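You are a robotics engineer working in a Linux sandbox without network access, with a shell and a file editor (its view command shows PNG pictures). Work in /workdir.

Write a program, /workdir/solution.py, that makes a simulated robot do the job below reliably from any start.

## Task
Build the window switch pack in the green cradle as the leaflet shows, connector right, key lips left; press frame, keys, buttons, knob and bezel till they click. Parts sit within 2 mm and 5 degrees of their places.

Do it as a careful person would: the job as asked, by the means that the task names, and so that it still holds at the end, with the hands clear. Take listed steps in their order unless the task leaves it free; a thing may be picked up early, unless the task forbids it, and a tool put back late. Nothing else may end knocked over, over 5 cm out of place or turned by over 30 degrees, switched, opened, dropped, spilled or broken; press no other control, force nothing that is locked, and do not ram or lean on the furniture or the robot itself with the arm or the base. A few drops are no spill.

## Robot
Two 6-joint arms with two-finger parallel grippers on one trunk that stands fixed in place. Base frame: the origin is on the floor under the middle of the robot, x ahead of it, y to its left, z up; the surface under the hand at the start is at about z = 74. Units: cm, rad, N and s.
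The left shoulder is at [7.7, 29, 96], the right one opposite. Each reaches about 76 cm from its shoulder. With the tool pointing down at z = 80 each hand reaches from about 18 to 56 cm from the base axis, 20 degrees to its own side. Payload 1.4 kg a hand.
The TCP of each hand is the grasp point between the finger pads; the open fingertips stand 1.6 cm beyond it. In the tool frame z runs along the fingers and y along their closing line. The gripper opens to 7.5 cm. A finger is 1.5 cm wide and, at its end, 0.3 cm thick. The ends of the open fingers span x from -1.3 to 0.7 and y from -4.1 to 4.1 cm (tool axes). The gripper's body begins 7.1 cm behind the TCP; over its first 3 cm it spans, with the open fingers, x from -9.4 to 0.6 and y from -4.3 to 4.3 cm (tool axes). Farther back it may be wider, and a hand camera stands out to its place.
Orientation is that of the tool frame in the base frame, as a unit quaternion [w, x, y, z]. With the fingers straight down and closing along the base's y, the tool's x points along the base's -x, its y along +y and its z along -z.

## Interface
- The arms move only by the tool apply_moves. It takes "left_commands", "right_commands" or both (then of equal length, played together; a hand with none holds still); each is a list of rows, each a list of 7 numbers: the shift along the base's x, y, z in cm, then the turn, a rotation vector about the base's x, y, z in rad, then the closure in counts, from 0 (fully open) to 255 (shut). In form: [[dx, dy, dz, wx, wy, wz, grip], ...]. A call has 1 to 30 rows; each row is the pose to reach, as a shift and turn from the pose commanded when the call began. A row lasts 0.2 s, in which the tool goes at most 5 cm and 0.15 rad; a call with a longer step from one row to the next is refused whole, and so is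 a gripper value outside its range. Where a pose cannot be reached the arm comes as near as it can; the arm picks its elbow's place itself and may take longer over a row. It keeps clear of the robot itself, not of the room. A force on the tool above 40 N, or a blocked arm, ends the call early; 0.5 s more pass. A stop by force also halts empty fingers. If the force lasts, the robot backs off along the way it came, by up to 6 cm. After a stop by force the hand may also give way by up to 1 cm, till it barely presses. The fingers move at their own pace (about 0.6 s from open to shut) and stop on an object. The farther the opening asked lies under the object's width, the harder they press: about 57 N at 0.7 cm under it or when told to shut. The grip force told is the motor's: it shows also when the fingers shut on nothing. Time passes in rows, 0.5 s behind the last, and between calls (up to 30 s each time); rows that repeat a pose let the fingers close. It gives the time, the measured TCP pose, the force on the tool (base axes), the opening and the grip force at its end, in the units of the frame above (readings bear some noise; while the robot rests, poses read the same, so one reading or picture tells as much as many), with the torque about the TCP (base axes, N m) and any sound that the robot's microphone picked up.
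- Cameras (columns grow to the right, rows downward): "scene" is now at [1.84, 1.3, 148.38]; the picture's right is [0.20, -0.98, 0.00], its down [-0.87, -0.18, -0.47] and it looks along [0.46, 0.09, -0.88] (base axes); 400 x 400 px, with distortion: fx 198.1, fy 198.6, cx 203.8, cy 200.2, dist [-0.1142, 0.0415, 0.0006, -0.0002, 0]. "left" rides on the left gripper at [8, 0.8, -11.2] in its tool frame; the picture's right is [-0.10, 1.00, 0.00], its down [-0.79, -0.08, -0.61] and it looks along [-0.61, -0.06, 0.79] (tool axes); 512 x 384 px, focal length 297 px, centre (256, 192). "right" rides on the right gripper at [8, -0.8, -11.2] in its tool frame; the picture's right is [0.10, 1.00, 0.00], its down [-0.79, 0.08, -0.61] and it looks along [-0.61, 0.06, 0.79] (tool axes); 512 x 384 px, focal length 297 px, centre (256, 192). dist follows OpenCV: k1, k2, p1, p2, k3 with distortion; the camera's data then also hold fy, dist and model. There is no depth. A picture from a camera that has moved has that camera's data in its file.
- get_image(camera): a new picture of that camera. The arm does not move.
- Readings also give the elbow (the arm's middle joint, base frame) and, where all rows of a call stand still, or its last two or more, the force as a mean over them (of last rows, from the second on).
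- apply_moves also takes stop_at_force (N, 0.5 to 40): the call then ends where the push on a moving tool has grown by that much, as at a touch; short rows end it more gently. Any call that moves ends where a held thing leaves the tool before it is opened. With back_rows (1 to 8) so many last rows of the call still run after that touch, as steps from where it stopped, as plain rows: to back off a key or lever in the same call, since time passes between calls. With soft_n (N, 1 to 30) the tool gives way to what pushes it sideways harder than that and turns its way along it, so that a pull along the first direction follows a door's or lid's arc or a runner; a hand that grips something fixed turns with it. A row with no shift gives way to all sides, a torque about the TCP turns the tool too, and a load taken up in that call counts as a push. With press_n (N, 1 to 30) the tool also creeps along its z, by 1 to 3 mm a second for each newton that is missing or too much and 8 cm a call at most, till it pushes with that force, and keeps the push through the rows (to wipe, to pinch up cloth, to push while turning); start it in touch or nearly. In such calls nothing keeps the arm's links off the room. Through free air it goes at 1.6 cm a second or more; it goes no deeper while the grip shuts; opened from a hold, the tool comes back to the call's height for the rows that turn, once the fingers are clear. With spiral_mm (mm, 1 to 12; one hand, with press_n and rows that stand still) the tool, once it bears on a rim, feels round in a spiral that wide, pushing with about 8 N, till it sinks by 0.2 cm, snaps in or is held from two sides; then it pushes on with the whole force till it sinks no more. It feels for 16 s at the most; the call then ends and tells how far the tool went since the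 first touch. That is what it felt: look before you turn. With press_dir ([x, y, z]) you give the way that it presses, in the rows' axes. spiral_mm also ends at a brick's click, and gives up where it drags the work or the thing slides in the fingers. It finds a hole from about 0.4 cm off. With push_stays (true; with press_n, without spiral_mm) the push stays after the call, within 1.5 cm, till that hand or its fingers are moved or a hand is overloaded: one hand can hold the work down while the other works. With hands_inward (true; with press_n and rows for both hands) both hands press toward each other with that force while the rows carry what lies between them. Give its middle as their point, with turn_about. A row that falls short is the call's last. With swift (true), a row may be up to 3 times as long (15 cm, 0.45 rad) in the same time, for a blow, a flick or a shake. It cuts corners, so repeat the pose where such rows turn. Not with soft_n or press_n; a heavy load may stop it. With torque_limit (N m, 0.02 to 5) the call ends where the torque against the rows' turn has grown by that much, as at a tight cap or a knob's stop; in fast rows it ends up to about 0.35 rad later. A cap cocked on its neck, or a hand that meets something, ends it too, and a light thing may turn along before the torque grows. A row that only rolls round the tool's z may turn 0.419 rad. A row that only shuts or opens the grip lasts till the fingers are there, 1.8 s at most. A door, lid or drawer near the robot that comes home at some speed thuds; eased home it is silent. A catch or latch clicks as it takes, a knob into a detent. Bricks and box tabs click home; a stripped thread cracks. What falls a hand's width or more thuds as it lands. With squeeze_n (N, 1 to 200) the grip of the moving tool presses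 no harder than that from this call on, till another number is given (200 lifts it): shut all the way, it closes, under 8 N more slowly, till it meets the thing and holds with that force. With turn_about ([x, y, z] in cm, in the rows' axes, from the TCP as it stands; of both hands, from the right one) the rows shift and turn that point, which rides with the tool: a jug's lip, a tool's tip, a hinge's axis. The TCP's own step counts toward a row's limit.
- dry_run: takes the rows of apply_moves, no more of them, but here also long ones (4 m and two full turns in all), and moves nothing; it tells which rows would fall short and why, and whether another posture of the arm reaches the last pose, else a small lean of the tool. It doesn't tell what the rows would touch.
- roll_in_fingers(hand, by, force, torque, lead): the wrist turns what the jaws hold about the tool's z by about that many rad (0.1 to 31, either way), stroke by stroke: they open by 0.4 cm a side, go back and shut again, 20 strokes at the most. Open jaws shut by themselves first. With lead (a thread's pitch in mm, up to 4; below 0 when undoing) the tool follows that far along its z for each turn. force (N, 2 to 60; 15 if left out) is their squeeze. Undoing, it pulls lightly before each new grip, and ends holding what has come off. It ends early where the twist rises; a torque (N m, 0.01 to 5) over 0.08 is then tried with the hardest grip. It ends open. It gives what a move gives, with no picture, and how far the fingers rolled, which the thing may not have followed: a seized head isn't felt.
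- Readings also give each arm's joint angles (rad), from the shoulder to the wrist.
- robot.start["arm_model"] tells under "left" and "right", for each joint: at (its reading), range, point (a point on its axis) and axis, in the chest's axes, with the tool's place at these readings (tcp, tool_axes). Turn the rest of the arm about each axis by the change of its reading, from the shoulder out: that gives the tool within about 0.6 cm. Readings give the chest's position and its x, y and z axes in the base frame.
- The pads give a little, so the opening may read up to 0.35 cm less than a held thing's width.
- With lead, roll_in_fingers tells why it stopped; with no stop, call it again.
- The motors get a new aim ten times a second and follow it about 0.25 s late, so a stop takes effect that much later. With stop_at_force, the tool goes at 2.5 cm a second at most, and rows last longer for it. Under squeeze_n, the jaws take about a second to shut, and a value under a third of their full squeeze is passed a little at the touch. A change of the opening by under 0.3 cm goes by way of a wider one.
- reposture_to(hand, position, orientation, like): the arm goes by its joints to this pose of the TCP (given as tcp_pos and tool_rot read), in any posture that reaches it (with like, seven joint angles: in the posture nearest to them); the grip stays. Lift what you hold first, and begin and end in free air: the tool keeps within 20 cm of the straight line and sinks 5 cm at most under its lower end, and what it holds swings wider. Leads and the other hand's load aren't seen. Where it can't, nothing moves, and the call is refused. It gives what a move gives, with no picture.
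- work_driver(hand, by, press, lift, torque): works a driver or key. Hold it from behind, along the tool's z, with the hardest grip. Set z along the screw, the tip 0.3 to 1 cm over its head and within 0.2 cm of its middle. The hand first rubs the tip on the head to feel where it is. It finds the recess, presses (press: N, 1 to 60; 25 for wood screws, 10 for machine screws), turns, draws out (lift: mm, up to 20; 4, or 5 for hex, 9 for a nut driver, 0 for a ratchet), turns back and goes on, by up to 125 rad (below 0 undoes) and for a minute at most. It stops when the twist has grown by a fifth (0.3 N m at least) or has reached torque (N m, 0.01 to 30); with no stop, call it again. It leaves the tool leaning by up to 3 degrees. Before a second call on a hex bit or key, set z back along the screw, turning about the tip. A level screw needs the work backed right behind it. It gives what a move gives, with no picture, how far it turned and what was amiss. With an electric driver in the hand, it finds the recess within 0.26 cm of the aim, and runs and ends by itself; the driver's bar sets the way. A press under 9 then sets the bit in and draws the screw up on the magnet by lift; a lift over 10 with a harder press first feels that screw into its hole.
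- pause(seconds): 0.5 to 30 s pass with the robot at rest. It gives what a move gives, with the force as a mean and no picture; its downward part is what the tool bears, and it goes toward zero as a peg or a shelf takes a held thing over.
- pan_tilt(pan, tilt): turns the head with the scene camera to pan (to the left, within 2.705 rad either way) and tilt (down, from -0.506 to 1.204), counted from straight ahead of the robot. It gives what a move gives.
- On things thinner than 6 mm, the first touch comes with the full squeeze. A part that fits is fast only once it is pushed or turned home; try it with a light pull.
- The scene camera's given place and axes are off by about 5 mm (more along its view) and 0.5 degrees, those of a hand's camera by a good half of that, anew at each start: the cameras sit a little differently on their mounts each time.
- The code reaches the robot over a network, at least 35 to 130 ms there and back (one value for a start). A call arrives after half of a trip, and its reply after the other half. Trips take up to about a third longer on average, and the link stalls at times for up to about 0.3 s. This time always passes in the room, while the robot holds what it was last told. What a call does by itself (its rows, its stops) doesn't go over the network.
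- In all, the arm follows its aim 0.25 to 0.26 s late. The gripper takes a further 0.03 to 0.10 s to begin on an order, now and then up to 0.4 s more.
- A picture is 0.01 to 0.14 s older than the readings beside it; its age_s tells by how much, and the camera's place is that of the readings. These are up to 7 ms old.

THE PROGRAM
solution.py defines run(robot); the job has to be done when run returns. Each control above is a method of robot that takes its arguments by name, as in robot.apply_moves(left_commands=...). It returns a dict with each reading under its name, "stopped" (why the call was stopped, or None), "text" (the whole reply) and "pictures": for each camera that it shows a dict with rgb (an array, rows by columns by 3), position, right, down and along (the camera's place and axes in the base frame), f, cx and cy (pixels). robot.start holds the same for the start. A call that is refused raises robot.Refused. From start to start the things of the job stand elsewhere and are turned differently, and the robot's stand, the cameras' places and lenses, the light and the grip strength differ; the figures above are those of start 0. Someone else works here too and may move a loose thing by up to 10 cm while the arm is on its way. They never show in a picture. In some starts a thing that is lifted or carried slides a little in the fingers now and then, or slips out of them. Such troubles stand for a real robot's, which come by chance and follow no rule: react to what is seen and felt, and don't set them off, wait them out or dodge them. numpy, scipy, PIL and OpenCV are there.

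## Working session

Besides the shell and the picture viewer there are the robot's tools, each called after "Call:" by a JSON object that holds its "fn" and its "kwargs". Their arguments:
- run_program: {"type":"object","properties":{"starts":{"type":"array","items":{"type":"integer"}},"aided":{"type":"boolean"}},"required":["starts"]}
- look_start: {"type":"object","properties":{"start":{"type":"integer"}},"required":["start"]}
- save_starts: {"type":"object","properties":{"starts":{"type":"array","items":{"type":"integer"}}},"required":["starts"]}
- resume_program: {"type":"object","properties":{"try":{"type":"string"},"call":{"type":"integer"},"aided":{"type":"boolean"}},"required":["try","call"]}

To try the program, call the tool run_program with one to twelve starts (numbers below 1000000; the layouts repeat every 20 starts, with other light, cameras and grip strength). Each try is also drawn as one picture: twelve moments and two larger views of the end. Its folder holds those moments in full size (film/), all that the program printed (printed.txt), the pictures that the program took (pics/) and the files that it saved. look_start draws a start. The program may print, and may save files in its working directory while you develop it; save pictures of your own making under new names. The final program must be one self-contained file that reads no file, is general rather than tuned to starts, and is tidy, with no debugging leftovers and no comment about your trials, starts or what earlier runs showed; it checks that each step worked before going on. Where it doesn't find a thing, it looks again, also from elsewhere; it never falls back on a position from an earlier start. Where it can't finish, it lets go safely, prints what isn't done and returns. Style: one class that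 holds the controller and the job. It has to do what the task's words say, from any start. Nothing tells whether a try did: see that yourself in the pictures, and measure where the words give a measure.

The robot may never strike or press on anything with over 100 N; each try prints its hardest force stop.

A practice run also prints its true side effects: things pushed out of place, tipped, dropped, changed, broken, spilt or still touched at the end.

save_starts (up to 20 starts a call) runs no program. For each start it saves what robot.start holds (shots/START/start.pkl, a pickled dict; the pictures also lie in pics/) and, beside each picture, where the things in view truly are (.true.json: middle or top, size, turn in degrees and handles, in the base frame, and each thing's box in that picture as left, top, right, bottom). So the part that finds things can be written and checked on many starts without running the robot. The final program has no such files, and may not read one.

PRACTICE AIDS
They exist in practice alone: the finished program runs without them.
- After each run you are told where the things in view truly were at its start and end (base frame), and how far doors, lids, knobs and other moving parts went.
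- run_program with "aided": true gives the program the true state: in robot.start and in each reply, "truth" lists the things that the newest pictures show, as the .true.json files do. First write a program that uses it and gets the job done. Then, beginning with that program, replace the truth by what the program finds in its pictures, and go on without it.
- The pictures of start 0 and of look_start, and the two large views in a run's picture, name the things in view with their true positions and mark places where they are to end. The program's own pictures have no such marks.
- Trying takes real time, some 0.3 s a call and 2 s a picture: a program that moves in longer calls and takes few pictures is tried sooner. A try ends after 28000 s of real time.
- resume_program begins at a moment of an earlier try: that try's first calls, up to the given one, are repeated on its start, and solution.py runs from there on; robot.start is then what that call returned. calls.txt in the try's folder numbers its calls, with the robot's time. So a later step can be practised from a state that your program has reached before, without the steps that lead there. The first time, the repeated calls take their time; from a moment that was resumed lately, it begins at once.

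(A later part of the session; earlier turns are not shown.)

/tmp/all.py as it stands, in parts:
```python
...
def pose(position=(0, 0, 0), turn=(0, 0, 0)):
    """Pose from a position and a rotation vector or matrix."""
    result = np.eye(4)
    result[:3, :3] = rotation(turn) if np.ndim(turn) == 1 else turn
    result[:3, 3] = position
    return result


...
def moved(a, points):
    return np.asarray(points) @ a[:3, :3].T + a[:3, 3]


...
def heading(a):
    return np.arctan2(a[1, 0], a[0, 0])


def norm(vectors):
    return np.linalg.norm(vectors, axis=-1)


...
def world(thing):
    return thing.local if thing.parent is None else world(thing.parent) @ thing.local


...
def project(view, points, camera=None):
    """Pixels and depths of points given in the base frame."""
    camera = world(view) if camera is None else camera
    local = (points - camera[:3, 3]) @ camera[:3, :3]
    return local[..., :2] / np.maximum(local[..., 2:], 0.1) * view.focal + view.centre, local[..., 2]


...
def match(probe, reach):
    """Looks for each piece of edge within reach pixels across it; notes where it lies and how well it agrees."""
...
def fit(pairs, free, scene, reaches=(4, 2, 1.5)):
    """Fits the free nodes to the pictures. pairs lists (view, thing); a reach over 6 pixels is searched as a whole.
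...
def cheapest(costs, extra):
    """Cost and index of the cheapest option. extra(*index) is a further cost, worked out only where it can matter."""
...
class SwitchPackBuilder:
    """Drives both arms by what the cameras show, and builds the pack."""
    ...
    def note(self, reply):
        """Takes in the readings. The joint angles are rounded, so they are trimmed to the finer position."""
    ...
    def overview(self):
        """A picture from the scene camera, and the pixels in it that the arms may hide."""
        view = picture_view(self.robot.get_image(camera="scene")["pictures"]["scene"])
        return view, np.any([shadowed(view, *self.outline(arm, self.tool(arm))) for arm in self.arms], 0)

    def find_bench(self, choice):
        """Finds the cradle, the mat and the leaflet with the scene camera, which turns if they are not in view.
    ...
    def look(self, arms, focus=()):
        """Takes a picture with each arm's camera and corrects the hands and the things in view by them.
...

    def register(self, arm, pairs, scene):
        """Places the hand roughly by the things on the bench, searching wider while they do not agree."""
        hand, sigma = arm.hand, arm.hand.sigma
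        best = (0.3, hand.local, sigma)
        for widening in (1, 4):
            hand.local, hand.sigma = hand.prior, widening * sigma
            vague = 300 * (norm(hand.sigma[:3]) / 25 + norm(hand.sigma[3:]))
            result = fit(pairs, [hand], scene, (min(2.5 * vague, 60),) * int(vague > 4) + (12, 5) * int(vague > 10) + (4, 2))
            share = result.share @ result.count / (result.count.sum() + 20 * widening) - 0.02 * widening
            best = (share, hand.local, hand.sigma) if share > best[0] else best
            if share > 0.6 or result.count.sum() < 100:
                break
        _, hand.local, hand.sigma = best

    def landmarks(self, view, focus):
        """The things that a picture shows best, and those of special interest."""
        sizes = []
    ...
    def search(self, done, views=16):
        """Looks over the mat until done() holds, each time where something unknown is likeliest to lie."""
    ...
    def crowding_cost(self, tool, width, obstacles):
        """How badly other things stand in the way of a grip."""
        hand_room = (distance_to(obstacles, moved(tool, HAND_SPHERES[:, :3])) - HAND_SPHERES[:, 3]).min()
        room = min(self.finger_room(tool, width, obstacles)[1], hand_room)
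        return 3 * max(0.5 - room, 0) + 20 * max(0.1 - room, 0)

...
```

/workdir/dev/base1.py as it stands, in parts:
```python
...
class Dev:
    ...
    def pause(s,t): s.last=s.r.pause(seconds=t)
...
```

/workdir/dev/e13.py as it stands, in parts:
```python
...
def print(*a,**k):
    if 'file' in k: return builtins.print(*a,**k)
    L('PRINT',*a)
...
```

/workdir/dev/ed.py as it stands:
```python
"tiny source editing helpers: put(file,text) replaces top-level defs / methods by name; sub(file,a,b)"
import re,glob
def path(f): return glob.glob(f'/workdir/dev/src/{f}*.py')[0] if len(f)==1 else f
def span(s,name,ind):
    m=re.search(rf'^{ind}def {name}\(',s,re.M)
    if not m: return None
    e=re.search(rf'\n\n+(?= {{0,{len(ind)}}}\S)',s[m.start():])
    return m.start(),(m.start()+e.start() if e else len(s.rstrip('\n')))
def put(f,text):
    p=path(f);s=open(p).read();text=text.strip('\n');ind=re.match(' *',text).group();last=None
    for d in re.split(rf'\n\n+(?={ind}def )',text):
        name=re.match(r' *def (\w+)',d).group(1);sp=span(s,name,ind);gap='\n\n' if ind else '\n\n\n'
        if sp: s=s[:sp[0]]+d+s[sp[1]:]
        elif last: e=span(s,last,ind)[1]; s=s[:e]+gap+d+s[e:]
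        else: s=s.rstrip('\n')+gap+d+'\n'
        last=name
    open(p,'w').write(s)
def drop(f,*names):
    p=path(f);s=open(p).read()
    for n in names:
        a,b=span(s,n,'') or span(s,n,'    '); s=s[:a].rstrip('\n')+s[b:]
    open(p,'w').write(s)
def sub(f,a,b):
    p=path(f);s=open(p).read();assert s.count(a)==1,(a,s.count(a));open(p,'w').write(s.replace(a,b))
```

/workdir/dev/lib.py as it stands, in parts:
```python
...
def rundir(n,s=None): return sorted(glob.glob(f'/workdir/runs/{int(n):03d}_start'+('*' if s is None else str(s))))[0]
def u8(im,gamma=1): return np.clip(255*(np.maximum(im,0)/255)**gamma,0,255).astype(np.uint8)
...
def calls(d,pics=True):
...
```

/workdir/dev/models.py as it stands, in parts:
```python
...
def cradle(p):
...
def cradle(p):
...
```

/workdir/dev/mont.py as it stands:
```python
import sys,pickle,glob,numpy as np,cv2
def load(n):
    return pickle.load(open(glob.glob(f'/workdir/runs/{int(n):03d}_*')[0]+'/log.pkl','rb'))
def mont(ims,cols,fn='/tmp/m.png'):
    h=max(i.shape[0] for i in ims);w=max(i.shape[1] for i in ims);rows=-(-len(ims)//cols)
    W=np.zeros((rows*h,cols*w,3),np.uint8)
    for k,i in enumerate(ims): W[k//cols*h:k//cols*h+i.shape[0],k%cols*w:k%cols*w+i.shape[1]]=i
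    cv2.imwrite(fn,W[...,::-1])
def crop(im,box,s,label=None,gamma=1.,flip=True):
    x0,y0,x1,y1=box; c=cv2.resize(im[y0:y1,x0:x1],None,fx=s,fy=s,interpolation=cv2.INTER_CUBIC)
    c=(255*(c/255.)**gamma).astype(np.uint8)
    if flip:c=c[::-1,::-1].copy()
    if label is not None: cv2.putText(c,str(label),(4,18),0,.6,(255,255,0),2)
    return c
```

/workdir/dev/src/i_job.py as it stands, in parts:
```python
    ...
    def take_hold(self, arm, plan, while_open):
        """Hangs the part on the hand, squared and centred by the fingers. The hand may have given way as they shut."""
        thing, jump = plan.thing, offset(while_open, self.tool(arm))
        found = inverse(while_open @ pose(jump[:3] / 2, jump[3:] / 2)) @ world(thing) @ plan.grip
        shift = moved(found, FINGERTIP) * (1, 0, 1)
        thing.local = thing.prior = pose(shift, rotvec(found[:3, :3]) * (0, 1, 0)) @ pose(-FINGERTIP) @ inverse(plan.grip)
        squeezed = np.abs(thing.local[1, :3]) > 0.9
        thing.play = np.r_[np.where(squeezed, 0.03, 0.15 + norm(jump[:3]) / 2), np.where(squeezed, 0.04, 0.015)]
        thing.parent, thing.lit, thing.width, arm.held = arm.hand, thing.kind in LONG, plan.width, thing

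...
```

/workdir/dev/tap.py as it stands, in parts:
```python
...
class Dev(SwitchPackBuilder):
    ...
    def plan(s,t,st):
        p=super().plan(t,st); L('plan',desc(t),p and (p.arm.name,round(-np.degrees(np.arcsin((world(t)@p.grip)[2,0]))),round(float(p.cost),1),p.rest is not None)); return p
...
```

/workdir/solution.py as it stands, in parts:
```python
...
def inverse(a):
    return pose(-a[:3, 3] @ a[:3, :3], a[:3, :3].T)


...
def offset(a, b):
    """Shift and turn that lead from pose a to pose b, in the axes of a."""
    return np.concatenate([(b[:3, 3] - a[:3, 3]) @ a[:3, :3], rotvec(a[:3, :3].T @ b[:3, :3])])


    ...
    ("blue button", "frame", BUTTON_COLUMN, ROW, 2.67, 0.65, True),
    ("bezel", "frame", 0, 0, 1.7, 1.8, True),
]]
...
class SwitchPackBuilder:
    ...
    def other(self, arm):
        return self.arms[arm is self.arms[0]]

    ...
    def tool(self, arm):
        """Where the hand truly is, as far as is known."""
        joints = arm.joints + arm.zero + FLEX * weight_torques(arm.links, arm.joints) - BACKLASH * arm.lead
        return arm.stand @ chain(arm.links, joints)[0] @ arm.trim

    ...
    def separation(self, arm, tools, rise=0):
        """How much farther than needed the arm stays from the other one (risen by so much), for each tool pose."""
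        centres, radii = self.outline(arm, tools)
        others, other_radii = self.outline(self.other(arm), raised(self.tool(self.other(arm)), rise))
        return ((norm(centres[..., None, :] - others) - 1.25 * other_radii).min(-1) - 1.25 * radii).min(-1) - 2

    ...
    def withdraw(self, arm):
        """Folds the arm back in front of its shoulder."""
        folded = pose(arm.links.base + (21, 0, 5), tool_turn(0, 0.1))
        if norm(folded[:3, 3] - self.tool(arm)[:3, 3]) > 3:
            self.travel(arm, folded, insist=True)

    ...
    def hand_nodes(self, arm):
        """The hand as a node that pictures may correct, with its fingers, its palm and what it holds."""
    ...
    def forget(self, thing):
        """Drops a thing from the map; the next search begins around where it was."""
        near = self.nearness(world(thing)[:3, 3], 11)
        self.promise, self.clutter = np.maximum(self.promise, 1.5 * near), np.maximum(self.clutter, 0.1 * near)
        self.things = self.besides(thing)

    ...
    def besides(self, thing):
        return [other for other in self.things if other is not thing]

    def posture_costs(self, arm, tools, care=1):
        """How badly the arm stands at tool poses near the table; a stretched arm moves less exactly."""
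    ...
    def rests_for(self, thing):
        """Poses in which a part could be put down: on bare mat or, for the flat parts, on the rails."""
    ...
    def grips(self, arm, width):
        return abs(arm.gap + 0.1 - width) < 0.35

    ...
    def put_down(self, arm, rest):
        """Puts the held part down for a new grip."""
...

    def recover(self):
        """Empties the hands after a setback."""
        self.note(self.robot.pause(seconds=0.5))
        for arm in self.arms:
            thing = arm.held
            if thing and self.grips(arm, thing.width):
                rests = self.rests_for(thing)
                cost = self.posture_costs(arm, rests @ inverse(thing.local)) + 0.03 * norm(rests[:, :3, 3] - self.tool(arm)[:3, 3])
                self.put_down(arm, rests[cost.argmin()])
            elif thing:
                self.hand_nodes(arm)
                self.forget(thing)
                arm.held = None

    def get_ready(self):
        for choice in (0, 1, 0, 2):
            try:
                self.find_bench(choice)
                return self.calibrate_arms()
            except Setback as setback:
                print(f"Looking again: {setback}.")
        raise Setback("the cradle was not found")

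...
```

```bash
cd /workdir/dev; cat > t.py <<'EOF'
from lib import *
ims=[]
for s in (13,4,9):
    d=rundir(16,s);C=calls(d,False)
    i=[i for i,c in enumerate(C) if c[0]=='get_image' and 'scene' in c[2]['pictures']][0]
    p=C[i][2]['pictures']['scene'];p['rgb']=cv2.imread(p['file'])[...,::-1]
    class R:
        start=C[0][2]
        def get_image(s,camera): return {'pictures':{'scene':p}}
    b=SwitchPackBuilder(R());b.withdraw=lambda a:0;b.note(C[i-1][2])
    b.find_bench(0);v,h=b.overview();im=u8(v.image);im[h]=im[h]*.7+(60,0,0)
    print(s,b.bench.local[:2,3],np.degrees(heading(b.bench.local)))
    px=project(v,moved(world(b.cradle),[(-8.37,-4.79,0),(9.19,-4.79,0),(9.19,4.79,0),(-8.37,4.79,0)]))[0]
    im=cv2.resize(im,None,fx=4,fy=4,interpolation=cv2.INTER_CUBIC);cv2.polylines(im,[(px*4+1.5).astype(np.int32)],True,(255,255,0))
    u,w=(px.mean(0)*4).astype(int);ims.append(im[w-180:w+220,u-200:u+200])
cv2.imwrite('/tmp/m.png',np.hstack(ims)[...,::-1])
EOF
python t.py
```

```text
13 [48.91  7.14] -45.000000000000014
4 [53.64 11.31] -45.000000000000014
9 [50.25  7.23] -45.000000000000014
```

View /tmp/m.png

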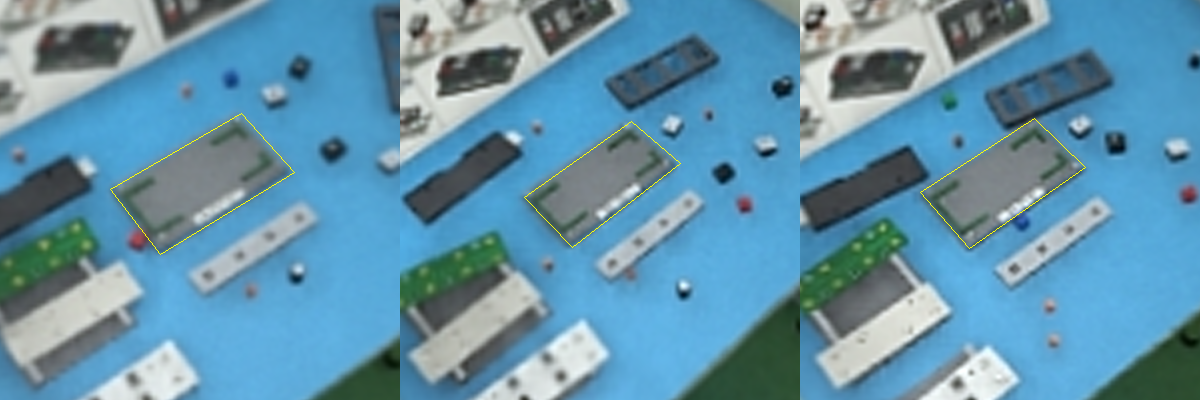

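```bash
cd /workdir/dev; head -30 /workdir/runs/016_start13/log.txt | cut -c1-170; cat > t.py <<'EOF'
from lib import *
NAMES=eval(open('tap.py').read().split('NAMES=')[1].split('\n')[0])
C=calls(rundir(16,13),False);T=pickle.load(open('truths.pkl','rb'))[13]
k=0
for c in C:
    if c[0]=='mark' and c[1]['tag']=='stock':
        m=c[1];k+=1
        if k>10 and k%8: continue
        E=[min((t['pose'][:2,3]-x['centre'][:2] for x in T if x['kind']==t['kind']),key=norm) for t in m['things'] if any(x['kind']==t['kind'] for x in T)]
        print(m['n'],m['bench'][:2,3],np.degrees(heading(m['bench'])).round(1),np.median(E,0) if E else '',*[np.degrees(a['zero']).round(1) for a in m['arms']])
EOF
python t.py
```

```text
  view [-0.  0.] left
 look#7 t=9.5 cpu=0.2 l[-4.6  6.3  2.5  3.2  2.   0.9] *cra0.20
  view [0. 0.] left
 look#9 t=12.6 cpu=0.2 l[-0.2  1.1 -0.1  0.6  0.3  0.1] *cra0.07
  view [-0.  0.] left
 look#11 t=15.3 cpu=0.1 l[ 0.1 -0.   0.1  0.  -0.1 -0. ] *cra0.96
   + new housing@[-17.1   8.8  -0.1]-2/1 s0.93x180 e0.00 m0.00
   + new pusher@[-14.3  13.9  -0. ]117/0 s0.98x38 e0.71 m1.08
   + new silver key@[14.1  4.  -0. ]-14/0 s0.99x74 e0.76 m3.55
   + new black key@[19.1  5.7 -0. ]24/0 s0.97x53 e0.69 m2.42
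   stock cpu=2.0
  view [0. 0.] left
 look#13 t=20.5 cpu=0.2 l[-0.2 -1.3 -0.3 -0.4  0.4 -0.3] *cra0.73
   + new rack@[  0.6 -10.1  -0. ]-180/0 s0.85x143 e0.00 m0.00
   + new pusher@[ -3.1 -14.   -0. ]71/0 s0.92x42 e0.85 m1.47
   + new pusher@[ 7.  11.6  0.4]32/90 s0.75x31 e0.82 m0.76
   + new blue button@[11.6  9.1 -0. ]74/0 s1.00x32 e0.71 m1.71
   + new knob@[  1.8 -15.2  -0. ]16/0 s0.99x44 e0.86 m2.77
   + new silver key@[ 18.2 -10.4  -0. ]3/0 s0.87x61 e0.73 m2.33
   stock cpu=2.3
  view [0. 0.] left
 look#15 t=26.5 cpu=0.4 l[-0.1 -2.8  0.2  0.  -0.2  0.2] *cra0.91
   + new frame@[-20.7 -16.2   1.1]180/0 s0.82x135 e0.00 m0.00
   + new red button@[-9.6 -2.4 -0. ]28/0 s0.99x32 e0.75 m2.60
   + new green button@[-17.2 -21.8  -0. ]56/0 s1.00x28 e0.68 m1.80
   + new black key@[14.7 -5.6 -0. ]1/0 s0.99x48 e0.77 m3.82
   stock cpu=2.7
  view [0. 0.] left
 look#17 t=32.3 cpu=0.2 l[-0.4 -2.1 -0.6 -0.4 -0.3  0. ] *cra0.94
   + new rest@[-19.1 -16.4   0. ]-180/0 s0.75x87 e0.00 m0.00
11 [50.95  7.21] -49.3 [ 1.31 -1.5 ] [-0.1 -0.2 -0.4 -4.6 -1.4  2.8] [0. 0. 0. 0. 0. 0.]
13 [51.42  7.11] -47.9 [ 1.36 -1.13] [ 0.   0.6 -1.  -4.3 -2.4  4.7] [0. 0. 0. 0. 0. 0.]
15 [51.96  6.9 ] -46.6 [ 2.   -1.33] [ 0.1  2.1 -4.5 -1.4 -1.9  6. ] [0. 0. 0. 0. 0. 0.]
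17 [52.12  6.77] -46.3 [ 2.18 -1.46] [ 0.1  2.5 -5.3 -1.1 -2.   6.3] [0. 0. 0. 0. 0. 0.]
20 [52.    7.08] -46.1 [ 2.05 -1.15] [-0.   2.4 -5.2 -1.1 -2.   6.3] [-0.9 -0.1 -0.5 -2.3  0.6  0. ]
22 [52.    7.03] -45.9 [ 2.1  -1.05] [-0.2  2.5 -5.3 -1.1 -2.   6.4] [-1.3  0.1  0.1 -2.5  0.3 -0.8]
24 [51.96  7.07] -46.1 [ 2.05 -0.95] [-0.   2.4 -5.2 -1.1 -2.   6.3] [-1.1  0.1 -0.  -2.6  0.1 -0.5]
26 [51.98  7.14] -46.1 [ 2.02 -0.88] [-0.1  2.4 -5.2 -1.1 -2.   6.3] [-1.1  0.5 -0.6 -2.5  0.1 -0.4]
28 [52.04  7.23] -46.3 [ 2.13 -0.77] [-0.4  2.3 -3.8 -2.1 -2.   5.8] [-1.2  0.5 -0.6 -2.5  0.1 -0.3]
60 [51.85  7.24] -45.9 [ 1.99 -1.04] [ 0.   1.3 -2.4 -3.4 -1.9  6.5] [-0.9  0.4 -0.6 -2.5  0.  -0.4]
75 [51.72  7.22] -45.8 [ 1.87 -1.05] [ 0.3  1.1 -2.  -3.7 -1.9  6.9] [-0.7  0.6 -0.7 -2.3 -0.  -0.2]
97 [51.68  7.23] -45.8 [ 1.84 -1.08] [ 0.3  0.8 -1.9 -3.5 -1.9  6.9] [-0.7  0.5 -0.7 -2.3 -0.1 -0.2]
163 [51.66  7.2 ] -45.8 [ 1.8  -1.11] [ 0.3  1.  -1.7 -3.7 -1.9  6.9] [-0.7  0.5 -0.5 -2.4 -0.1 -0.2]
306 [51.62  7.25] -45.8 [ 1.67 -1.07] [ 0.3  0.8 -1.4 -3.8 -1.8  6.8] [-0.7  0.4 -0.4 -2.4 -0.1 -0.2]
471 [51.62  7.22] -45.8 [ 1.68 -0.99] [ 0.3  0.8 -1.4 -3.9 -1.8  6.8] [-0.7  0.4 -0.4 -2.3 -0.1 -0.1]
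```

```bash
cd /workdir/dev; cat > t.py <<'EOF'
from ed import *
put('g','''
    def register(self, arm, pairs, scene):
        """Places the hand roughly by the things on the bench, searching wider while they do not agree."""
        hand, sigma = arm.hand, arm.hand.sigma
        best = (0.3, hand.local, sigma)
        rolls = (0, 0.08, -0.08, 0.15, -0.15) if norm(sigma[3:]) > 0.04 else (0,)
        for widening, roll in itertools.product((1, 4), rolls):
            hand.local, hand.sigma = hand.prior @ pose(turn=(0, 0, roll)), widening * sigma
            vague = 300 * (norm(hand.sigma[:3]) / 25 + norm(hand.sigma[3:]))
            result = fit(pairs, [hand], scene, (min(2.5 * vague, 60),) * int(vague > 4) + (12, 5) * int(vague > 10) + (4, 2))
            share = result.share @ result.count / (result.count.sum() + 20 * widening) - 0.02 * widening
            best = (share, hand.local, hand.sigma) if share > best[0] else best
            if share > 0.6 or result.count.sum() < 100 and len(rolls) == 1:
                break
        _, hand.local, hand.sigma = best
''')
EOF
python t.py; cat > t.py <<'EOF'
from lib import *
C=[c for c in calls(rundir(16,13),False) if c[0]!='mark']
def pic(n):
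    o=C[n][2]
    for p in o['pictures'].values(): p['rgb']=cv2.imread(p['file'])[...,::-1]
    return o
for n in (7,9):
    class R:
        start=C[0][2]
        def get_image(s,camera): return pic(5 if camera=='scene' else n)
    b=SwitchPackBuilder(R());b.withdraw=lambda a:0;b.note(C[4][2]);b.find_bench(0);b.note(C[n-1][2]);a=b.arms[0];a.opening=6 if n==7 else 3
    t=time.time();b.look([a],[b.cradle]);print(b.cradle.share,np.degrees(a.zero),time.time()-t)
EOF
python t.py
```

```text
0.9633618736536291 [-0.19 -0.07 -0.17 -3.17 -1.77  1.83] 0.19426202774047852
0.5662492252192984 [-0.1  -0.02 -0.2  -3.67 -2.42  4.62] 0.5026793479919434
```

```bash
cd /workdir/dev; cat > t.py <<'EOF'
from ed import *
put('i','''
    def recover(self):
        """Takes the arms apart and empties the hands after a setback."""
        self.note(self.robot.pause(seconds=0.5))
        for arm in sorted(self.arms, key=lambda arm: arm.held is not None) * 2:
            if (arm.adrift or self.other(arm).adrift) and self.separation(arm, self.tool(arm)) < 3:
                with contextlib.suppress(Setback):
                    self.withdraw(arm)
        for arm in self.arms:
            thing = arm.held
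            self.hand_nodes(arm)
            if thing and self.grips(arm, thing.width):
                rests = np.array([thing.source, *self.rests_for(thing)])
                tools = rests @ inverse(thing.local)
                costs = self.posture_costs(arm, tools) + 0.03 * norm((tools - self.tool(arm))[:, :3, 3])
                costs[0] += 3
                _, index = cheapest(costs, lambda n: self.crowding_cost(tools[n], thing.width, self.besides(thing)))
                self.put_down(arm, rests[index])
            elif thing:
                self.forget(thing)
                arm.held = None
''')
sub('i','''        thing, jump = plan.thing, offset(while_open, self.tool(arm))
        found = inverse(while_open @ pose(jump[:3] / 2, jump[3:] / 2)) @ world(thing) @ plan.grip
''','''        thing, jump = plan.thing, offset(while_open, self.tool(arm))
        thing.source = world(thing)
        found = inverse(while_open @ pose(jump[:3] / 2, jump[3:] / 2)) @ thing.source @ plan.grip
''')
sub('b','("bezel", "frame", 0, 0, 1.7, 1.8, True)','("bezel", "frame", 0, 0, 2.0, 1.5, True)')
EOF
python t.py; cat src/*.py tap.py e13.py > ../solution.py; python -m pyflakes ../solution.py 2>&1 | head; grep -n "bezel" -A22 /workdir/runs/016_start9/log.txt | tail -32 | cut -c1-150
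```

```text
python3.13: No module named pyflakes
23-   + new red button@[ 16.1 -15.3  -0. ]66/0 s0.99x32 e0.79 m2.63
24-   + new silver key@[19.5 -9.9 -0. ]-20/0 s0.97x59 e0.78 m3.58
25-   stock cpu=0.9
26-  view [0. 0.] right
27- look#16 t=33.9 cpu=0.3 r[ 0.1  0.1 -0.   0.1 -0.   0. ] *cra0.97 blu0.58
--
425:===== bezel 592 968.5
426:plan bezel@[13.6  7.2 -0. ]169/0 s0.82x520 ('left', 50, 3.5, True)
427- look#594 t=972.3 cpu=0.2 l[-0.5 -0.5  0.1 -0.5  0.   0. ] *bez0.65
428-   stock cpu=0.4
429-   settle#595 [-2.8  1.8 -5.5] 0.8
430-   settle#596 [-0.2  1.1 -0.8] 0.5
431-gap 597 5.61 5.72 [-0.2  0.  -1.3  0.   0.2  0. ]
432- look#599 t=979.5 cpu=0.2 l[ 0.6 -1.3  1.2 -0.6  0.1  0. ] *bez0.74 held[ 0.1 -0.1  0.3 -0.3  0.1 -0.1]
433- look#601 t=984.5 cpu=0.3 l[ 0.1 -0.5  0.6  0.1  0.1 -0.1] cra0.35 *bez0.79 sil0.51 held[ 0.  -0.  -0.4 -0.1 -0.3 -0. ]
434- look#605 t=990.5 cpu=0.4 l[-0.3 -0.4  0.6  0.1  0.1  0. ] *bez0.70 sil0.50
435-   stock cpu=1.4
436:plan bezel@[-17.7  11.1  -0. ]150/0 s0.70x260 ('left', 15, 1.2, False)
437- look#608 t=1001.5 cpu=0.2 l[-0.2 -0.1  0.1  0.   0.1 -0.1] *bez0.50
438-   stock cpu=1.0
439-   settle#609 [ 0.4 -0.3  1.3] 0.2
440-   settle#610 [ 0.5 -0.5  1.9] 0.4
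441-gap 612 5.63 5.72 [-0.1  0.  -0.6  0.  -0.   0. ]
442- look#614 t=1011.0 cpu=0.1 l[ 0.1 -0.7  0.7  0.1  0.  -0.1] *bez0.67 held[0.8 0.  0.3 0.1 0.2 0. ]
443- look#619 t=1020.4 cpu=0.7 l[ 0.2 -0.4 -0.7 -0.3  0.3  0.2] r[ 0.8 -0.   0.6 -0.1  0.1 -0. ] *cra0.87 *bez0.63 *fra0.70 sil0.53 bla0.44 held[ 0.1 
444-   settle#620 [-2.5  0.8 -3. ] 4 [-0.6  0.8 -2.2] 1.0
445- look#626 t=1028.2 cpu=1.5 l[ 0.5 -1.1  0.3 -0.3  0.2  0.2] r[ 0.9  0.1  0.4 -0.   0.1 -0.1] *cra0.85 *bez0.59 *fra0.62 sil0.09 sil0.27 bla0.35 bl
446-   settle#626 [-1.3  0.3 -2.8] 0.9
447-sunk 627 [-1.6 -0.8 14.8 -0.3  0.6  0.2]
448-   ! 628 apply_moves {'heard': 'snap'}
449-press 1 629 [-2.2  0.3  2.5]
450-PRINT The switch pack is built.
```

Call:
{"fn": "run_program", "kwargs": {"starts": [0,1,4,8,11,13], "aided": true}}

```text
start 0: the program ran to its end; ended at 2135 s after 1045 calls; force stops 0; side effects: none; picture: runs/017_start0/film.png
truly, at the start (base frame, cm): dark grey housing middle [48.8, 21.3, 74.9], turned -50.0 degrees; green circuit board middle [36.4, 23.7, 75.4], turned -47.0 degrees; silicone key pad middle [30.8, 15.3, 75.5], turned -49.0 degrees; orange pusher middle [54.9, -10.3, 75.0], turned 49.0 degrees; orange pusher middle [61.3, -17.2, 75.0], turned -13.0 degrees; orange pusher middle [50.1, -7.4, 75.0], turned 111.0 degrees; orange pusher middle [37.4, -8.1, 75.0], turned -38.0 degrees; white guide frame middle [24.7, 11.5, 75.7], turned -48.0 degrees; silver window key middle [59.9, 8.5, 74.9], turned -61.0 degrees; silver window key middle [64.5, -4.9, 74.9], turned -56.0 degrees; black window key middle [59.0, -0.6, 74.9], turned -62.0 degrees; black window key middle [58.5, -6.1, 74.9], turned -75.0 degrees; red push button middle [39.2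, -1.1, 74.7], turned 80.0 degrees; blue push button middle [32.5, 0.3, 74.7], turned -71.0 degrees; green push button middle [30.1, 2.6, 74.7], turned -155.0 degrees; black mirror knob middle [47.8, -13.2, 75.0], turned 45.0 degrees
truly, at the end (base frame, cm): dark grey housing middle [50.3, 7.6, 75.7], turned -45.0 degrees; white guide frame middle [49.8, 8.1, 76.7], turned -45.0 degrees; silver window key middle [49.1, 10.5, 77.5], turned -45.0 degrees; silver window key middle [47.4, 8.8, 77.5], turned -45.0 degrees; black window key middle [52.1, 7.5, 77.5], turned -45.0 degrees; black window key middle [50.4, 5.8, 77.5], turned -45.0 degrees; red push button middle [44.9, 11.3, 77.5], turned -45.0 degrees; blue push button middle [54.8, 4.8, 77.5], turned -135.0 degrees; green push button middle [53.1, 3.1, 77.5], turned 136.0 degrees; black mirror knob middle [46.6, 13.0, 77.7], turned 18.0 degrees; grey trim bezel middle [64.4, -2.8, 74.8], turned -64.0 degrees; grey tray middle [13.7, 38.4, 75.1], turned -45.0 degrees
16 9 0

start 1: the program ran to its end; ended at 2552 s after 1001 calls; force stops 0; side effects: none; picture: runs/017_start1/film.png
truly, at the start (base frame, cm): dark grey housing middle [55.8, 13.3, 74.9], turned -94.0 degrees; green circuit board middle [46.0, 11.3, 75.4], turned -90.0 degrees; silicone key pad middle [36.6, 11.3, 75.5], turned -99.0 degrees; orange pusher middle [42.8, 20.5, 75.0], turned 120.0 degrees; orange pusher middle [33.4, -21.7, 75.0], turned 154.0 degrees; orange pusher middle [35.6, -26.1, 75.0], turned 153.0 degrees; orange pusher middle [52.7, -29.1, 75.0], turned -58.0 degrees; white guide frame middle [28.1, 12.0, 75.7], turned -84.0 degrees; silver window key middle [48.3, -22.1, 74.9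], turned -78.0 degrees; silver window key middle [48.8, -30.5, 74.9], turned -74.0 degrees; black window key middle [38.3, -22.3, 74.9], turned -122.0 degrees; black window key middle [37.3, -34.7, 74.9], turned -114.0 degrees; red push button middle [33.6, 1.1, 74.7], turned -158.0 degrees; blue push button middle [32.3, -30.2, 74.7], turned -154.0 degrees; green push button middle [40.5, 0.7, 74.7], turned -128.0 degrees; black mirror knob middle [27.1, -0.2, 75.0], turned 138.0 degrees
truly, at the end (base frame, cm): dark grey housing middle [46.0, -10.2, 75.7], turned -90.0 degrees; white guide frame middle [46.0, -9.5, 76.7], turned -90.0 degrees; silver window key middle [47.2, -7.2, 77.5], turned -90.0 degrees; silver window key middle [44.8, -7.2, 77.5], turned -89.0 degrees; black window key middle [44.8, -11.4, 77.5], turned -89.0 degrees; black window key middle [47.2, -11.4, 77.5], turned -90.0 degrees; red push button middle [44.8, -3.7, 77.5], turned 90.0 degrees; blue push button middle [47.2, -15.3, 77.5], turned 90.0 degrees; green push button middle [44.8, -15.3, 77.5], turned 90.0 degrees; black mirror knob middle [47.2, -3.7, 77.7], turned 42.0 degrees; grey trim bezel middle [55.9, -13.7, 74.7], turned -98.0 degrees; grey tray middle [41.8, 37.5, 75.1], turned -90.0 degrees
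16 9 0

start 4: the program ran to its end; ended at 2115 s after 997 calls; force stops 0; side effects: none; picture: runs/017_start4/film.png
truly, at the start (base frame, cm): dark grey housing middle [54.1, 28.2, 74.9], turned -41.0 degrees; green circuit board middle [39.9, 27.6, 75.4], turned -58.0 degrees; silicone key pad middle [33.6, 22.7, 75.5], turned -44.0 degrees; orange pusher middle [41.3, 16.1, 75.0], turned 131.0 degrees; orange pusher middle [64.5, -2.2, 75.0], turned 17.0 degrees; orange pusher middle [61.2, 20.4, 75.0], turned 144.0 degrees; orange pusher middle [40.5, 6.4, 75.0], turned -173.0 degrees; white guide frame middle [27.9, 15.2, 75.7], turned -49.0 degrees; silver window key middle [62.3, 2.6, 74.9], turned -24.0 degrees; silver window key middle [59.5, -9.7, 74.9], turned -66.0 degrees; black window key middle [55.1, -4.1, 74.9], turned -53.0 degrees; red push button middle [50.6, -6.8, 74.7], turned -166.0 degrees; blue push button middle [48.6, 39.8, 74.7], turned -4.0 degrees; green push button middle [49.7, -15.1, 74.7], turned 56.0 degrees; black mirror knob middle [38.9, 0.3, 75.0], turned 25.0 degrees; grey trim bezel middle [72.4, 4.4, 74.7], turned 128.0 degrees
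truly, at the end (base frame, cm): dark grey housing middle [53.9, 11.1, 75.7], turned -45.0 degrees; white guide frame middle [53.4, 11.6, 76.7], turned -44.0 degrees; silver window key middle [52.6, 14.0, 77.5], turned -46.0 degrees; silver window key middle [50.9, 12.3, 77.5], turned -45.0 degrees; black window key middle [55.6, 11.1, 77.5], turned -45.0 degrees; black window key middle [53.9, 9.4, 77.5], turned -44.0 degrees; red push button middle [48.4, 14.8, 77.5], turned 136.0 degrees; blue push button middle [58.4, 8.4, 77.5], turned -135.0 degrees; green push button middle [56.7, 6.7, 77.5], turned -45.0 degrees; black mirror knob middle [50.1, 16.5, 77.7], turned -24.0 degrees; grey trim bezel middle [53.4, 11.6, 76.8], turned -44.0 degrees; grey tray middle [17.2, 41.9, 75.1], turned -45.0 degrees
17 10 0

start 8: the program ran to its end; ended at 1732 s after 972 calls; force stops 0; side effects: none; picture: runs/017_start8/film.png
truly, at the start (base frame, cm): dark grey housing middle [50.2, 23.8, 74.9], turned 115.0 degrees; green circuit board middle [35.5, 23.9, 75.4], turned -54.0 degrees; silicone key pad middle [29.6, 17.3, 75.5], turned -45.0 degrees; orange pusher middle [48.7, 0.1, 74.4], turned 120.0 degrees; orange pusher middle [24.2, 2.2, 75.0], turned 69.0 degrees; orange pusher middle [36.6, -1.6, 75.0], turned 136.0 degrees; orange pusher middle [51.3, -5.4, 75.0], turned 57.0 degrees; white guide frame middle [23.8, 11.4, 75.7], turned -41.0 degrees; silver window key middle [58.6, -2.1, 74.9], turned -125.0 degrees; silver window key middle [63.5, -0.1, 74.9], turned 113.0 degrees; black window key middle [39.5, -4.8, 74.9], turned -52.0 degrees; black window key middle [48.3, -14.6, 74.9], turned -47.0 degrees; red push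 button middle [28.6, -2.0, 74.7], turned 13.0 degrees; green push button middle [57.9, -12.9, 74.7], turned 30.0 degrees; black mirror knob middle [43.4, 14.8, 75.0], turned 39.0 degrees; grey trim bezel middle [68.0, 6.9, 74.7], turned 143.0 degrees
truly, at the end (base frame, cm): dark grey housing middle [50.4, 7.6, 75.7], turned -45.0 degrees; white guide frame middle [49.9, 8.1, 76.7], turned -45.0 degrees; silver window key middle [49.1, 10.5, 77.5], turned -45.0 degrees; silver window key middle [47.4, 8.8, 77.5], turned -45.0 degrees; black window key middle [52.1, 7.6, 77.5], turned -45.0 degrees; black window key middle [50.4, 5.9, 77.5], turned -45.0 degrees; red push button middle [44.9, 11.3, 77.5], turned -44.0 degrees; blue push button middle [19.7, 7.3, 74.7], turned -54.0 degrees; green push button middle [53.1, 3.1, 77.5], turned -44.0 degrees; grey trim bezel middle [68.0, 6.9, 74.7], turned 143.0 degrees; grey tray middle [13.7, 38.4, 75.1], turned -45.0 degrees
15 8 0

start 11: the program ran to its end; ended at 2402 s after 1131 calls; force stops 0; side effects: none; picture: runs/017_start11/film.png
truly, at the start (base frame, cm): dark grey housing middle [44.0, 29.3, 74.9], turned -42.0 degrees; green circuit board middle [34.8, 22.4, 75.4], turned -43.0 degrees; silicone key pad middle [30.2, 17.5, 75.5], turned -49.0 degrees; orange pusher middle [56.0, -7.3, 75.0], turned 100.0 degrees; orange pusher middle [40.2, 9.7, 75.0], turned 68.0 degrees; orange pusher middle [42.3, -14.9, 75.0], turned 105.0 degrees; orange pusher middle [45.3, 20.6, 75.0], turned -93.0 degrees; white guide frame middle [23.1, 9.2, 75.7], turned -22.0 degrees; silver window key middle [60.8, 0.0, 74.9], turned -76.0 degrees; black window key middle [51.0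, -5.6, 74.9], turned 51.0 degrees; black window key middle [47.3, -14.0, 74.9], turned -62.0 degrees; red push button middle [52.6, 15.6, 74.7], turned -26.0 degrees; green push button middle [45.0, -8.0, 74.7], turned 20.0 degrees; black mirror knob middle [48.9, 18.2, 75.0], turned 176.0 degrees; grey trim bezel middle [64.9, 9.0, 74.7], turned -47.0 degrees; grey tray middle [13.7, 38.4, 75.1], turned -45.0 degrees
truly, at the end (base frame, cm): dark grey housing middle [50.3, 7.6, 75.7], turned -45.0 degrees; orange pusher middle [52.1, 7.5, 77.0], turned 45.0 degrees; orange pusher middle [47.4, 8.8, 77.0], turned -45.0 degrees; orange pusher middle [50.4, 5.8, 77.0], turned 45.0 degrees; white guide frame middle [49.8, 8.1, 76.7], turned -45.0 degrees; silver window key middle [49.1, 10.6, 77.5], turned -46.0 degrees; silver window key middle [70.1, -2.4, 74.9], turned -19.0 degrees; black window key middle [51.0, -5.6, 74.9], turned 51.0 degrees; black window key middle [47.3, -14.0, 74.9], turned -62.0 degrees; red push button middle [52.6, 15.6, 74.7], turned -26.0 degrees; blue push button middle [72.1, 0.9, 74.7], turned -148.0 degrees; green push button middle [45.0, -8.0, 74.7], turned 20.0 degrees; grey trim bezel middle [64.9, 9.0, 74.7], turned -47.0 degrees; grey tray middle [13.7, 38.4, 75.1], turned -45.0 degrees
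9 2 0

start 13: the program ran to its end; ended at 2726 s after 967 calls; force stops 0; side effects: none; picture: runs/017_start13/film.png
truly, at the start (base frame, cm): dark grey housing middle [44.4, 26.0, 74.9], turned -47.0 degrees; green circuit board middle [36.7, 23.4, 75.4], turned -49.0 degrees; silicone key pad middle [31.9, 18.0, 75.5], turned -47.0 degrees; orange pusher middle [37.4, 0.6, 75.0], turned -66.0 degrees; orange pusher middle [49.7, 28.2, 75.0], turned 74.0 degrees; white guide frame middle [23.5, 11.2, 75.7], turned -45.0 degrees; silver window key middle [62.6, 1.1, 74.9], turned -59.0 degrees; silver window key middle [55.6, -12.6, 74.9], turned -45.0 degrees; black window key middle [67.3, -1.3, 74.9], turned -20.0 degrees; black window key middle [56.2, -6.2, 74.9], turned -45.0 degrees; red push button middle [41.3, 13.2, 74.7], turned 73.0 degrees; blue push button middle [64.6, 6.5, 74.7], turned -149.0 degrees; grey trim bezel middle [71.2, -13.7, 74.7], turned 11.0 degrees; grey tray middle [13.7, 38.4, 75.1], turned -45.0 degrees; leaflet middle [71.2, 25.3, 87.3], turned -47.0 degrees; door middle [19.2, -82.9, 99.9], turned to 0.0 degrees (shut 0.0, open 100.0)
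truly, at the end (base frame, cm): dark grey housing middle [53.7, 12.1, 75.6], turned 25.0 degrees; orange pusher middle [54.6, 13.9, 76.7], turned 116.0 degrees; orange pusher middle [55.6, 11.7, 76.8], turned 25.0 degrees; orange pusher middle [51.8, 9.9, 77.2], turned -65.0 degrees; white guide frame middle [53.2, 11.9, 76.7], turned 25.0 degrees; silver window key middle [55.2, 17.4, 75.1], turned -70.0 degrees; silver window key middle [50.7, 12.1, 77.7], turned 25.0 degrees; black window key middle [67.3, -1.3, 74.9], turned -20.0 degrees; black window key middle [56.2, -6.2, 74.9], turned -45.0 degrees; red push button middle [41.3, 13.2, 74.7], turned 73.0 degrees; blue push button middle [64.6, 6.5, 74.7], turned -149.0 degrees; black mirror knob middle [40.1, -3.8, 75.0], turned -24.0 degrees; grey trim bezel middle [71.2, -13.7, 74.7], turned 11.0 degrees; grey tray middle [13.7, 38.4, 75.1], turned -45.0 degrees
truly, parts that move: door turns from 0 (shut) to 100 (open) degrees: 0 at the start, 0 to 0 on the way, 0 at the end
9 2 0
```

```bash
cd /workdir/runs; cat > /workdir/dev/sm.sh <<'EOF'
#!/bin/bash
# summary of a run's logs
r=$1; shift
for d in ${@:-$(ls -d /workdir/runs/${r}_start* | sed 's/.*start//')}; do echo "## $d"; grep -E "=====|PRINT|TAP|pop|thud|stopped|out of reach|Error" /workdir/runs/${r}_start$d/log.txt | sed -E 's/===== (.{3}).* ([0-9]+) ([0-9]+)\.[0-9]*/\1\2/; s/PRINT (Trying again: )?(the )?/! /; s/ +/ /g; s/TAP ([0-9]+).*/TAP\1/' | cut -c1-70 | uniq -c | sed -E 's/^ *1 //; s/^ *([0-9]+) /\1x /' | tr '\n' ' '; echo; done
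EOF
chmod +x /workdir/dev/sm.sh; /workdir/dev/sm.sh 017
```

```text
## 0
hou22 boa57 pad90 fra120 pus149 pus175 pus224 pus280 sil322 sil345 bla389 bla421 red463 kno553 gre608 blu661 bez694 TAP694 ! no bezel is to be seen.  ! 779 apply_moves {'left hand out of reach, approached as far as the  ! left arm stopped short: out of reach.  ! 782 apply_moves {'left hand out of reach, approached as far as the  6x ! no bezel is to be seen. ! Giving up: the bezel could not be built in. Not done: bezel. 
## 1
hou22 boa50 pad82 fra112 pus161 pus187 pus219 pus248 sil284 sil316 bla346 bla373 red399 kno429 gre454 blu478 bez516 3x ! no good grip on the bezel. ! no bezel is to be seen. ! no good grip on the bezel. ! no bezel is to be seen.  ! 925 apply_moves {'left hand out of reach, approached as far as the  ! left arm stopped short: out of reach. ! no good grip on the bezel. ! Giving up: the bezel could not be built in. Not done: bezel. 
## 11
hou22 boa56 pad95 fra137 pus192 pus227 pus254 pus302 sil349 sil396 TAP396 TAP409 TAP418 TAP427 TAP436 TAP446 TAP459 TAP470 ! no good grip on the silver key. TAP482 TAP494 TAP505 TAP516 TAP527 TAP539 TAP551 TAP561 ! no good grip on the silver key. TAP573 TAP584 TAP595 TAP606 TAP620 TAP631 TAP642 TAP652 ! no good grip on the silver key. TAP662 TAP672 TAP683 TAP694 TAP706 TAP718 TAP731 TAP743 ! no good grip on the silver key. TAP754 TAP764 TAP775 TAP787 TAP798 TAP808 TAP820 TAP831 ! no good grip on the silver key. TAP843 TAP854 TAP866 TAP877 TAP888 TAP900 TAP912 TAP924 ! no good grip on the silver key. TAP937 TAP949 TAP962 TAP974 TAP986 TAP998 TAP1010 TAP1022 ! no good grip on the silver key. TAP1036 TAP1047 TAP1059 TAP1071 TAP1084 TAP1097 TAP1109 TAP1121 ! no good grip on the silver key. ! Giving up: the silver key could not be built in. Not done: silver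 ke 
## 13
hou22 boa49 pad78 ! no pad is to be seen. fra151 pus207 pus233 pus269 pus320 sil378 sil403 ! silver key has slid in the fingers. ! silver key has slipped. 6x ! no silver key is to be seen. ! Giving up: the silver key could not be built in. Not done: silver ke 
## 4
hou23 boa67 pad111 fra156 pus191 pus215 pus264 pus301 sil352 sil381 bla426 bla463 red508 kno559 gre585 blu637 bez676 2x ! no good grip on the bezel. ! no bezel is to be seen. ! no good grip on the bezel. ! The switch pack is built. 
## 8
hou22  ! 62 apply_moves {'stopped': 'stopped in row 5 (left hand): the held  ! left arm stopped short: stopped in row 5 (left hand): the held thing boa100 pad135 fra168 pus213 pus240  ! 282 apply_moves {'left hand out of reach, approached as far as the  ! left arm stopped short: out of reach.  ! 284 apply_moves {'left hand out of reach, approached as far as the  ! fingers have not caught the pusher. pus334 pus379 sil438 sil478 bla522 bla555 red598 kno650 gre694 blu746  ! 823 apply_moves {'left hand out of reach, approached as far as the  ! left arm stopped short: out of reach.  ! 837 apply_moves {'left hand out of reach, approached as far as the  ! left arm stopped short: out of reach.  ! 898 apply_moves {'left hand out of reach, approached as far as the  ! left arm stopped short: out of reach.  ! 922 apply_moves {'left hand out of reach, approached as far as the  ! left arm stopped short: out of reach.  ! 928 apply_moves {'left hand out of reach, approached as far as the  ! left arm stopped short: out of reach.  ! 942 apply_moves {'left hand out of reach, approached as far as the  ! left arm stopped short: out of reach.  ! 958 apply_moves {'left hand out of reach, approached as far as the  ! left arm stopped short: out of reach.  ! 969 apply_moves {'left hand out of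 reach, approached as far as the  ! left arm stopped short: out of reach. ! Giving up: the blue button could not be built in. Not done: blue but 
```

```bash
cd /workdir/runs; cat > /workdir/dev/lg.py <<'EOF'
"lg.py RUN START A B [width] [grep]: log lines between two call numbers"
import sys,re
r,s,a,b=sys.argv[1:5];w=int(sys.argv[5]) if len(sys.argv)>5 else 150;g=sys.argv[6] if len(sys.argv)>6 else '.';n=0
for l in open(f'/workdir/runs/{int(r):03d}_start{s}/log.txt'):
    m=re.match(r'\s*(?:look#|settle#|gap |sunk |press \d+ |TAP |! |===== [a-z ]+ )(\d+)',l)
    if m:n=int(m.group(1))
    if int(a)<=n<=int(b) and 'stock cpu' not in l and re.search(g,l): print(re.sub(r' t=\S+ cpu=\S+| e\d\.\d+ m\d\.\d+','',re.sub(r' +',' ',l.strip()).replace('[ ','[').replace('. ',' ').replace('0.','.'))[:w])
EOF
cd /workdir/dev; python lg.py 17 13 403 445 170; echo; python lg.py 17 8 22 70 200
```

```text
===== silver key 403 702.0
plan silver key@[14.1 4 -0 ]-15/2 s.00x0 ('left', 50, 2.4, False)
look#406 l[.9 -1.5 -2.1 -0 .1 0 ] *sil.89 res.10
settle#407 [-.9 .8 -2.6] .3
settle#408 [2.9 -1.5 3.5] 1 [0 -.1 1.8] .3
gap 411 1.77 1.88 [.5 0 1.7 0 -.4 0 ]
look#412 l[1.1 -2.4 -2.8 -.1 0 -.2] *sil.78 res.23 held[.2 -.1 1.7 -1.4 -7.1 .7]
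look#417 l[-1 1.5 -.9 0 .1 -.1] r[-.5 -.8 .2 -.1 .3 -0 ] *cra.69 *sil.34 hou.10 bez.35 res.28 *fra.05 pus.00 pus.02 sil.06 held[1.4 -.1 -1 -.7 -.2 .3]
PRINT Trying again: the silver key has slid in the fingers.
look#420 l[-1.7 -.6 1.3 -.1 0 -.2] cra.43 *sil.28 hou.11 res.20 fra.09 pus.05 pus.00 sil.04 held[1.4 -.1 -1 -.7 -.2 .3]
PRINT Trying again: the silver key has slipped.
look#423 l[-1.7 -1.7 1.4 -.2 -.4 -0 ] cra.42 *sil.44 hou.14 res.21 fra.14 pus.00 pus.00 sil.04 held[.7 -.1 .9 -.3 -5.1 .2]
look#428 l[.6 -.2 .4 .1 -.1 0 ] cra.12 *sil.18 hou.12 res.16 fra.11 pus.00 pus.00 pus.00 sil.05
- lost silver key@[-1.7 1.1 0 ]1/0 s.18x51
view [1 8.] left
look#432 l[-6.1 -1.6 -5.3 .1 -2.6 -.1] hou.00 fra.11 pus.00 sil.19
+ new pusher@[1.3 2.8 0 ]91/0 s.90x18 e.85 m.76
view [-5 12.] left
look#434 l[-1.2 -.6 .2 0 -.1 .1] res.33 fra.55
+ new pusher@[-.3 7.2 0 ]87/0 s.79x26 e.90 m.89
view [-3 2.] right
look#436 r[.2 -.6 .2 0 -0 0 ] hou.23 fra.10 pus.00 sil.06
+ new pusher@[-.6 10 -0 ]53/0 s.70x38 e.62 m.95
+ new pusher@[1.7 9.5 .4]-78/90 s.77x36 e.79 m.92
view [19 -2.] right
look#438 r[.7 .2 -.2 -.2 .2 0 ] hou.05 bez.57 fra.12 pus.02
view [3 16.] left
look#443 l[.5 2 -1.1 -.1 -.5 .6] cra.39 hou.02 res.00 fra.13 pus.08 sil.13 pus.52 pus.15
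- lost pusher@[-.6 10 -0 ]53/0 s.15x43
view [-1 8.] left
look#445 l[-1.7 -1.6 1.1 .1 -.1 0 ] hou.39 res.43 fra.13 pus.00 pus.00
- lost pusher@[1.7 9.5 .4]-78/90 s.00x26
view [1 6.] left

look#22 r[-.8 .2 -.5 .1 -.1 .1] *cra.94
===== housing 22 69.5
plan housing@[-1.3 11.3 -.1]160/0 s.98x226 ('left', 15, 2.3, True)
look#24 l[-.6 -.6 -.6 .2 0 -0 ] *hou.02
- lost housing@[-1.3 11.3 -.1]160/0 s.02x239
view [-15 12.] left
look#27 l[-1.7 -.9 .5 -.1 -.1 .1] bez.58
+ new pad@[-2.8 -7.8 1.2]-0/1 s.89x226 e.00 m.00
view [-17 -.] left
look#29 l[-.1 .2 .3 .1 -.1 -.1]
+ new housing@[-19.1 12.7 -0 ]162/0 s.95x224 e.00 m.00
+ new board@[-21.3 1 1.2]-9/0 s.76x183 e.00 m.00
plan housing@[-19.1 12.7 -0 ]162/0 s.95x224 ('left', 10, 2.2, True)
look#31 l[-.6 -.2 -.3 .1 -.1 -0 ] *hou.86 boa.57
settle#32 [-.3 -.4 -.6] .2
settle#33 [-.2 .4 1.1] .4
gap 35 4.91 5.0 [-1 0 1.4 0 .2 0 ]
look#36 l[-.3 -.1 .1 0 -0 -0 ] *hou.80 held[.3 -.1 .2 -.8 .1 -0 ]
look#39 l[-.3 -.4 0 0 -.1 0 ] *hou.68 held[.7 -.1 .5 -.8 0 -.1]
look#44 l[0 -.3 .9 -.2 -.3 -.1] *hou.43 boa.52
plan housing@[-21.2 8.8 0 ]121/0 s.43x217 ('left', 20, .7, False)
look#47 l[.4 -0 2.4 .5 -.1 -.2] *hou.50
view [-18 8.] left
look#50 l[-.9 .1 .8 .1 -.2 .1] boa.54
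+ new housing@[-21 8.8 .5]-59/4 s.84x192 e.00 m.00
plan housing@[-21 8.8 .5]-59/4 s.84x192 ('left', 19, .9, False)
look#53 l[-.4 -.6 -.4 .1 -.1 -.1] *hou.70
plan housing@[-21.1 8.8 .8]121/6 s.70x248 ('left', 15, .7, False)
look#56 l[-.2 -.2 -.1 -0 -0 -0 ] *hou.88
settle#57 [-0 .3 -.1] .2
settle#58 [.1 -.8 -0 ] .4
gap 60 4.91 5.0 [.5 0 .5 0 -.2 0 ]
look#61 l[-.1 -.2 .1 0 0 -0 ] *hou.84 held[1.3 .1 .6 -.2 -.1 .3]
! 62 apply_moves {'stopped': 'stopped in row 5 (left hand): the held thing left the tool; the commanded pose is now the measured one'}
PRINT Trying again: the left arm stopped short: stopped in row 5 (left hand): the held thing left the tool; the commanded pose is now the measured one.
view [-20 8.] left
look#68 l[-.9 -0 -0 0 -.2 -0 ] boa.51
+ new housing@[-2.8 8.7 .6]-58/7 s.83x172 e.00 m.00
plan housing@[-2.8 8.7 .6]-58/7 s.83x172 ('left', 19, .8, False)
```

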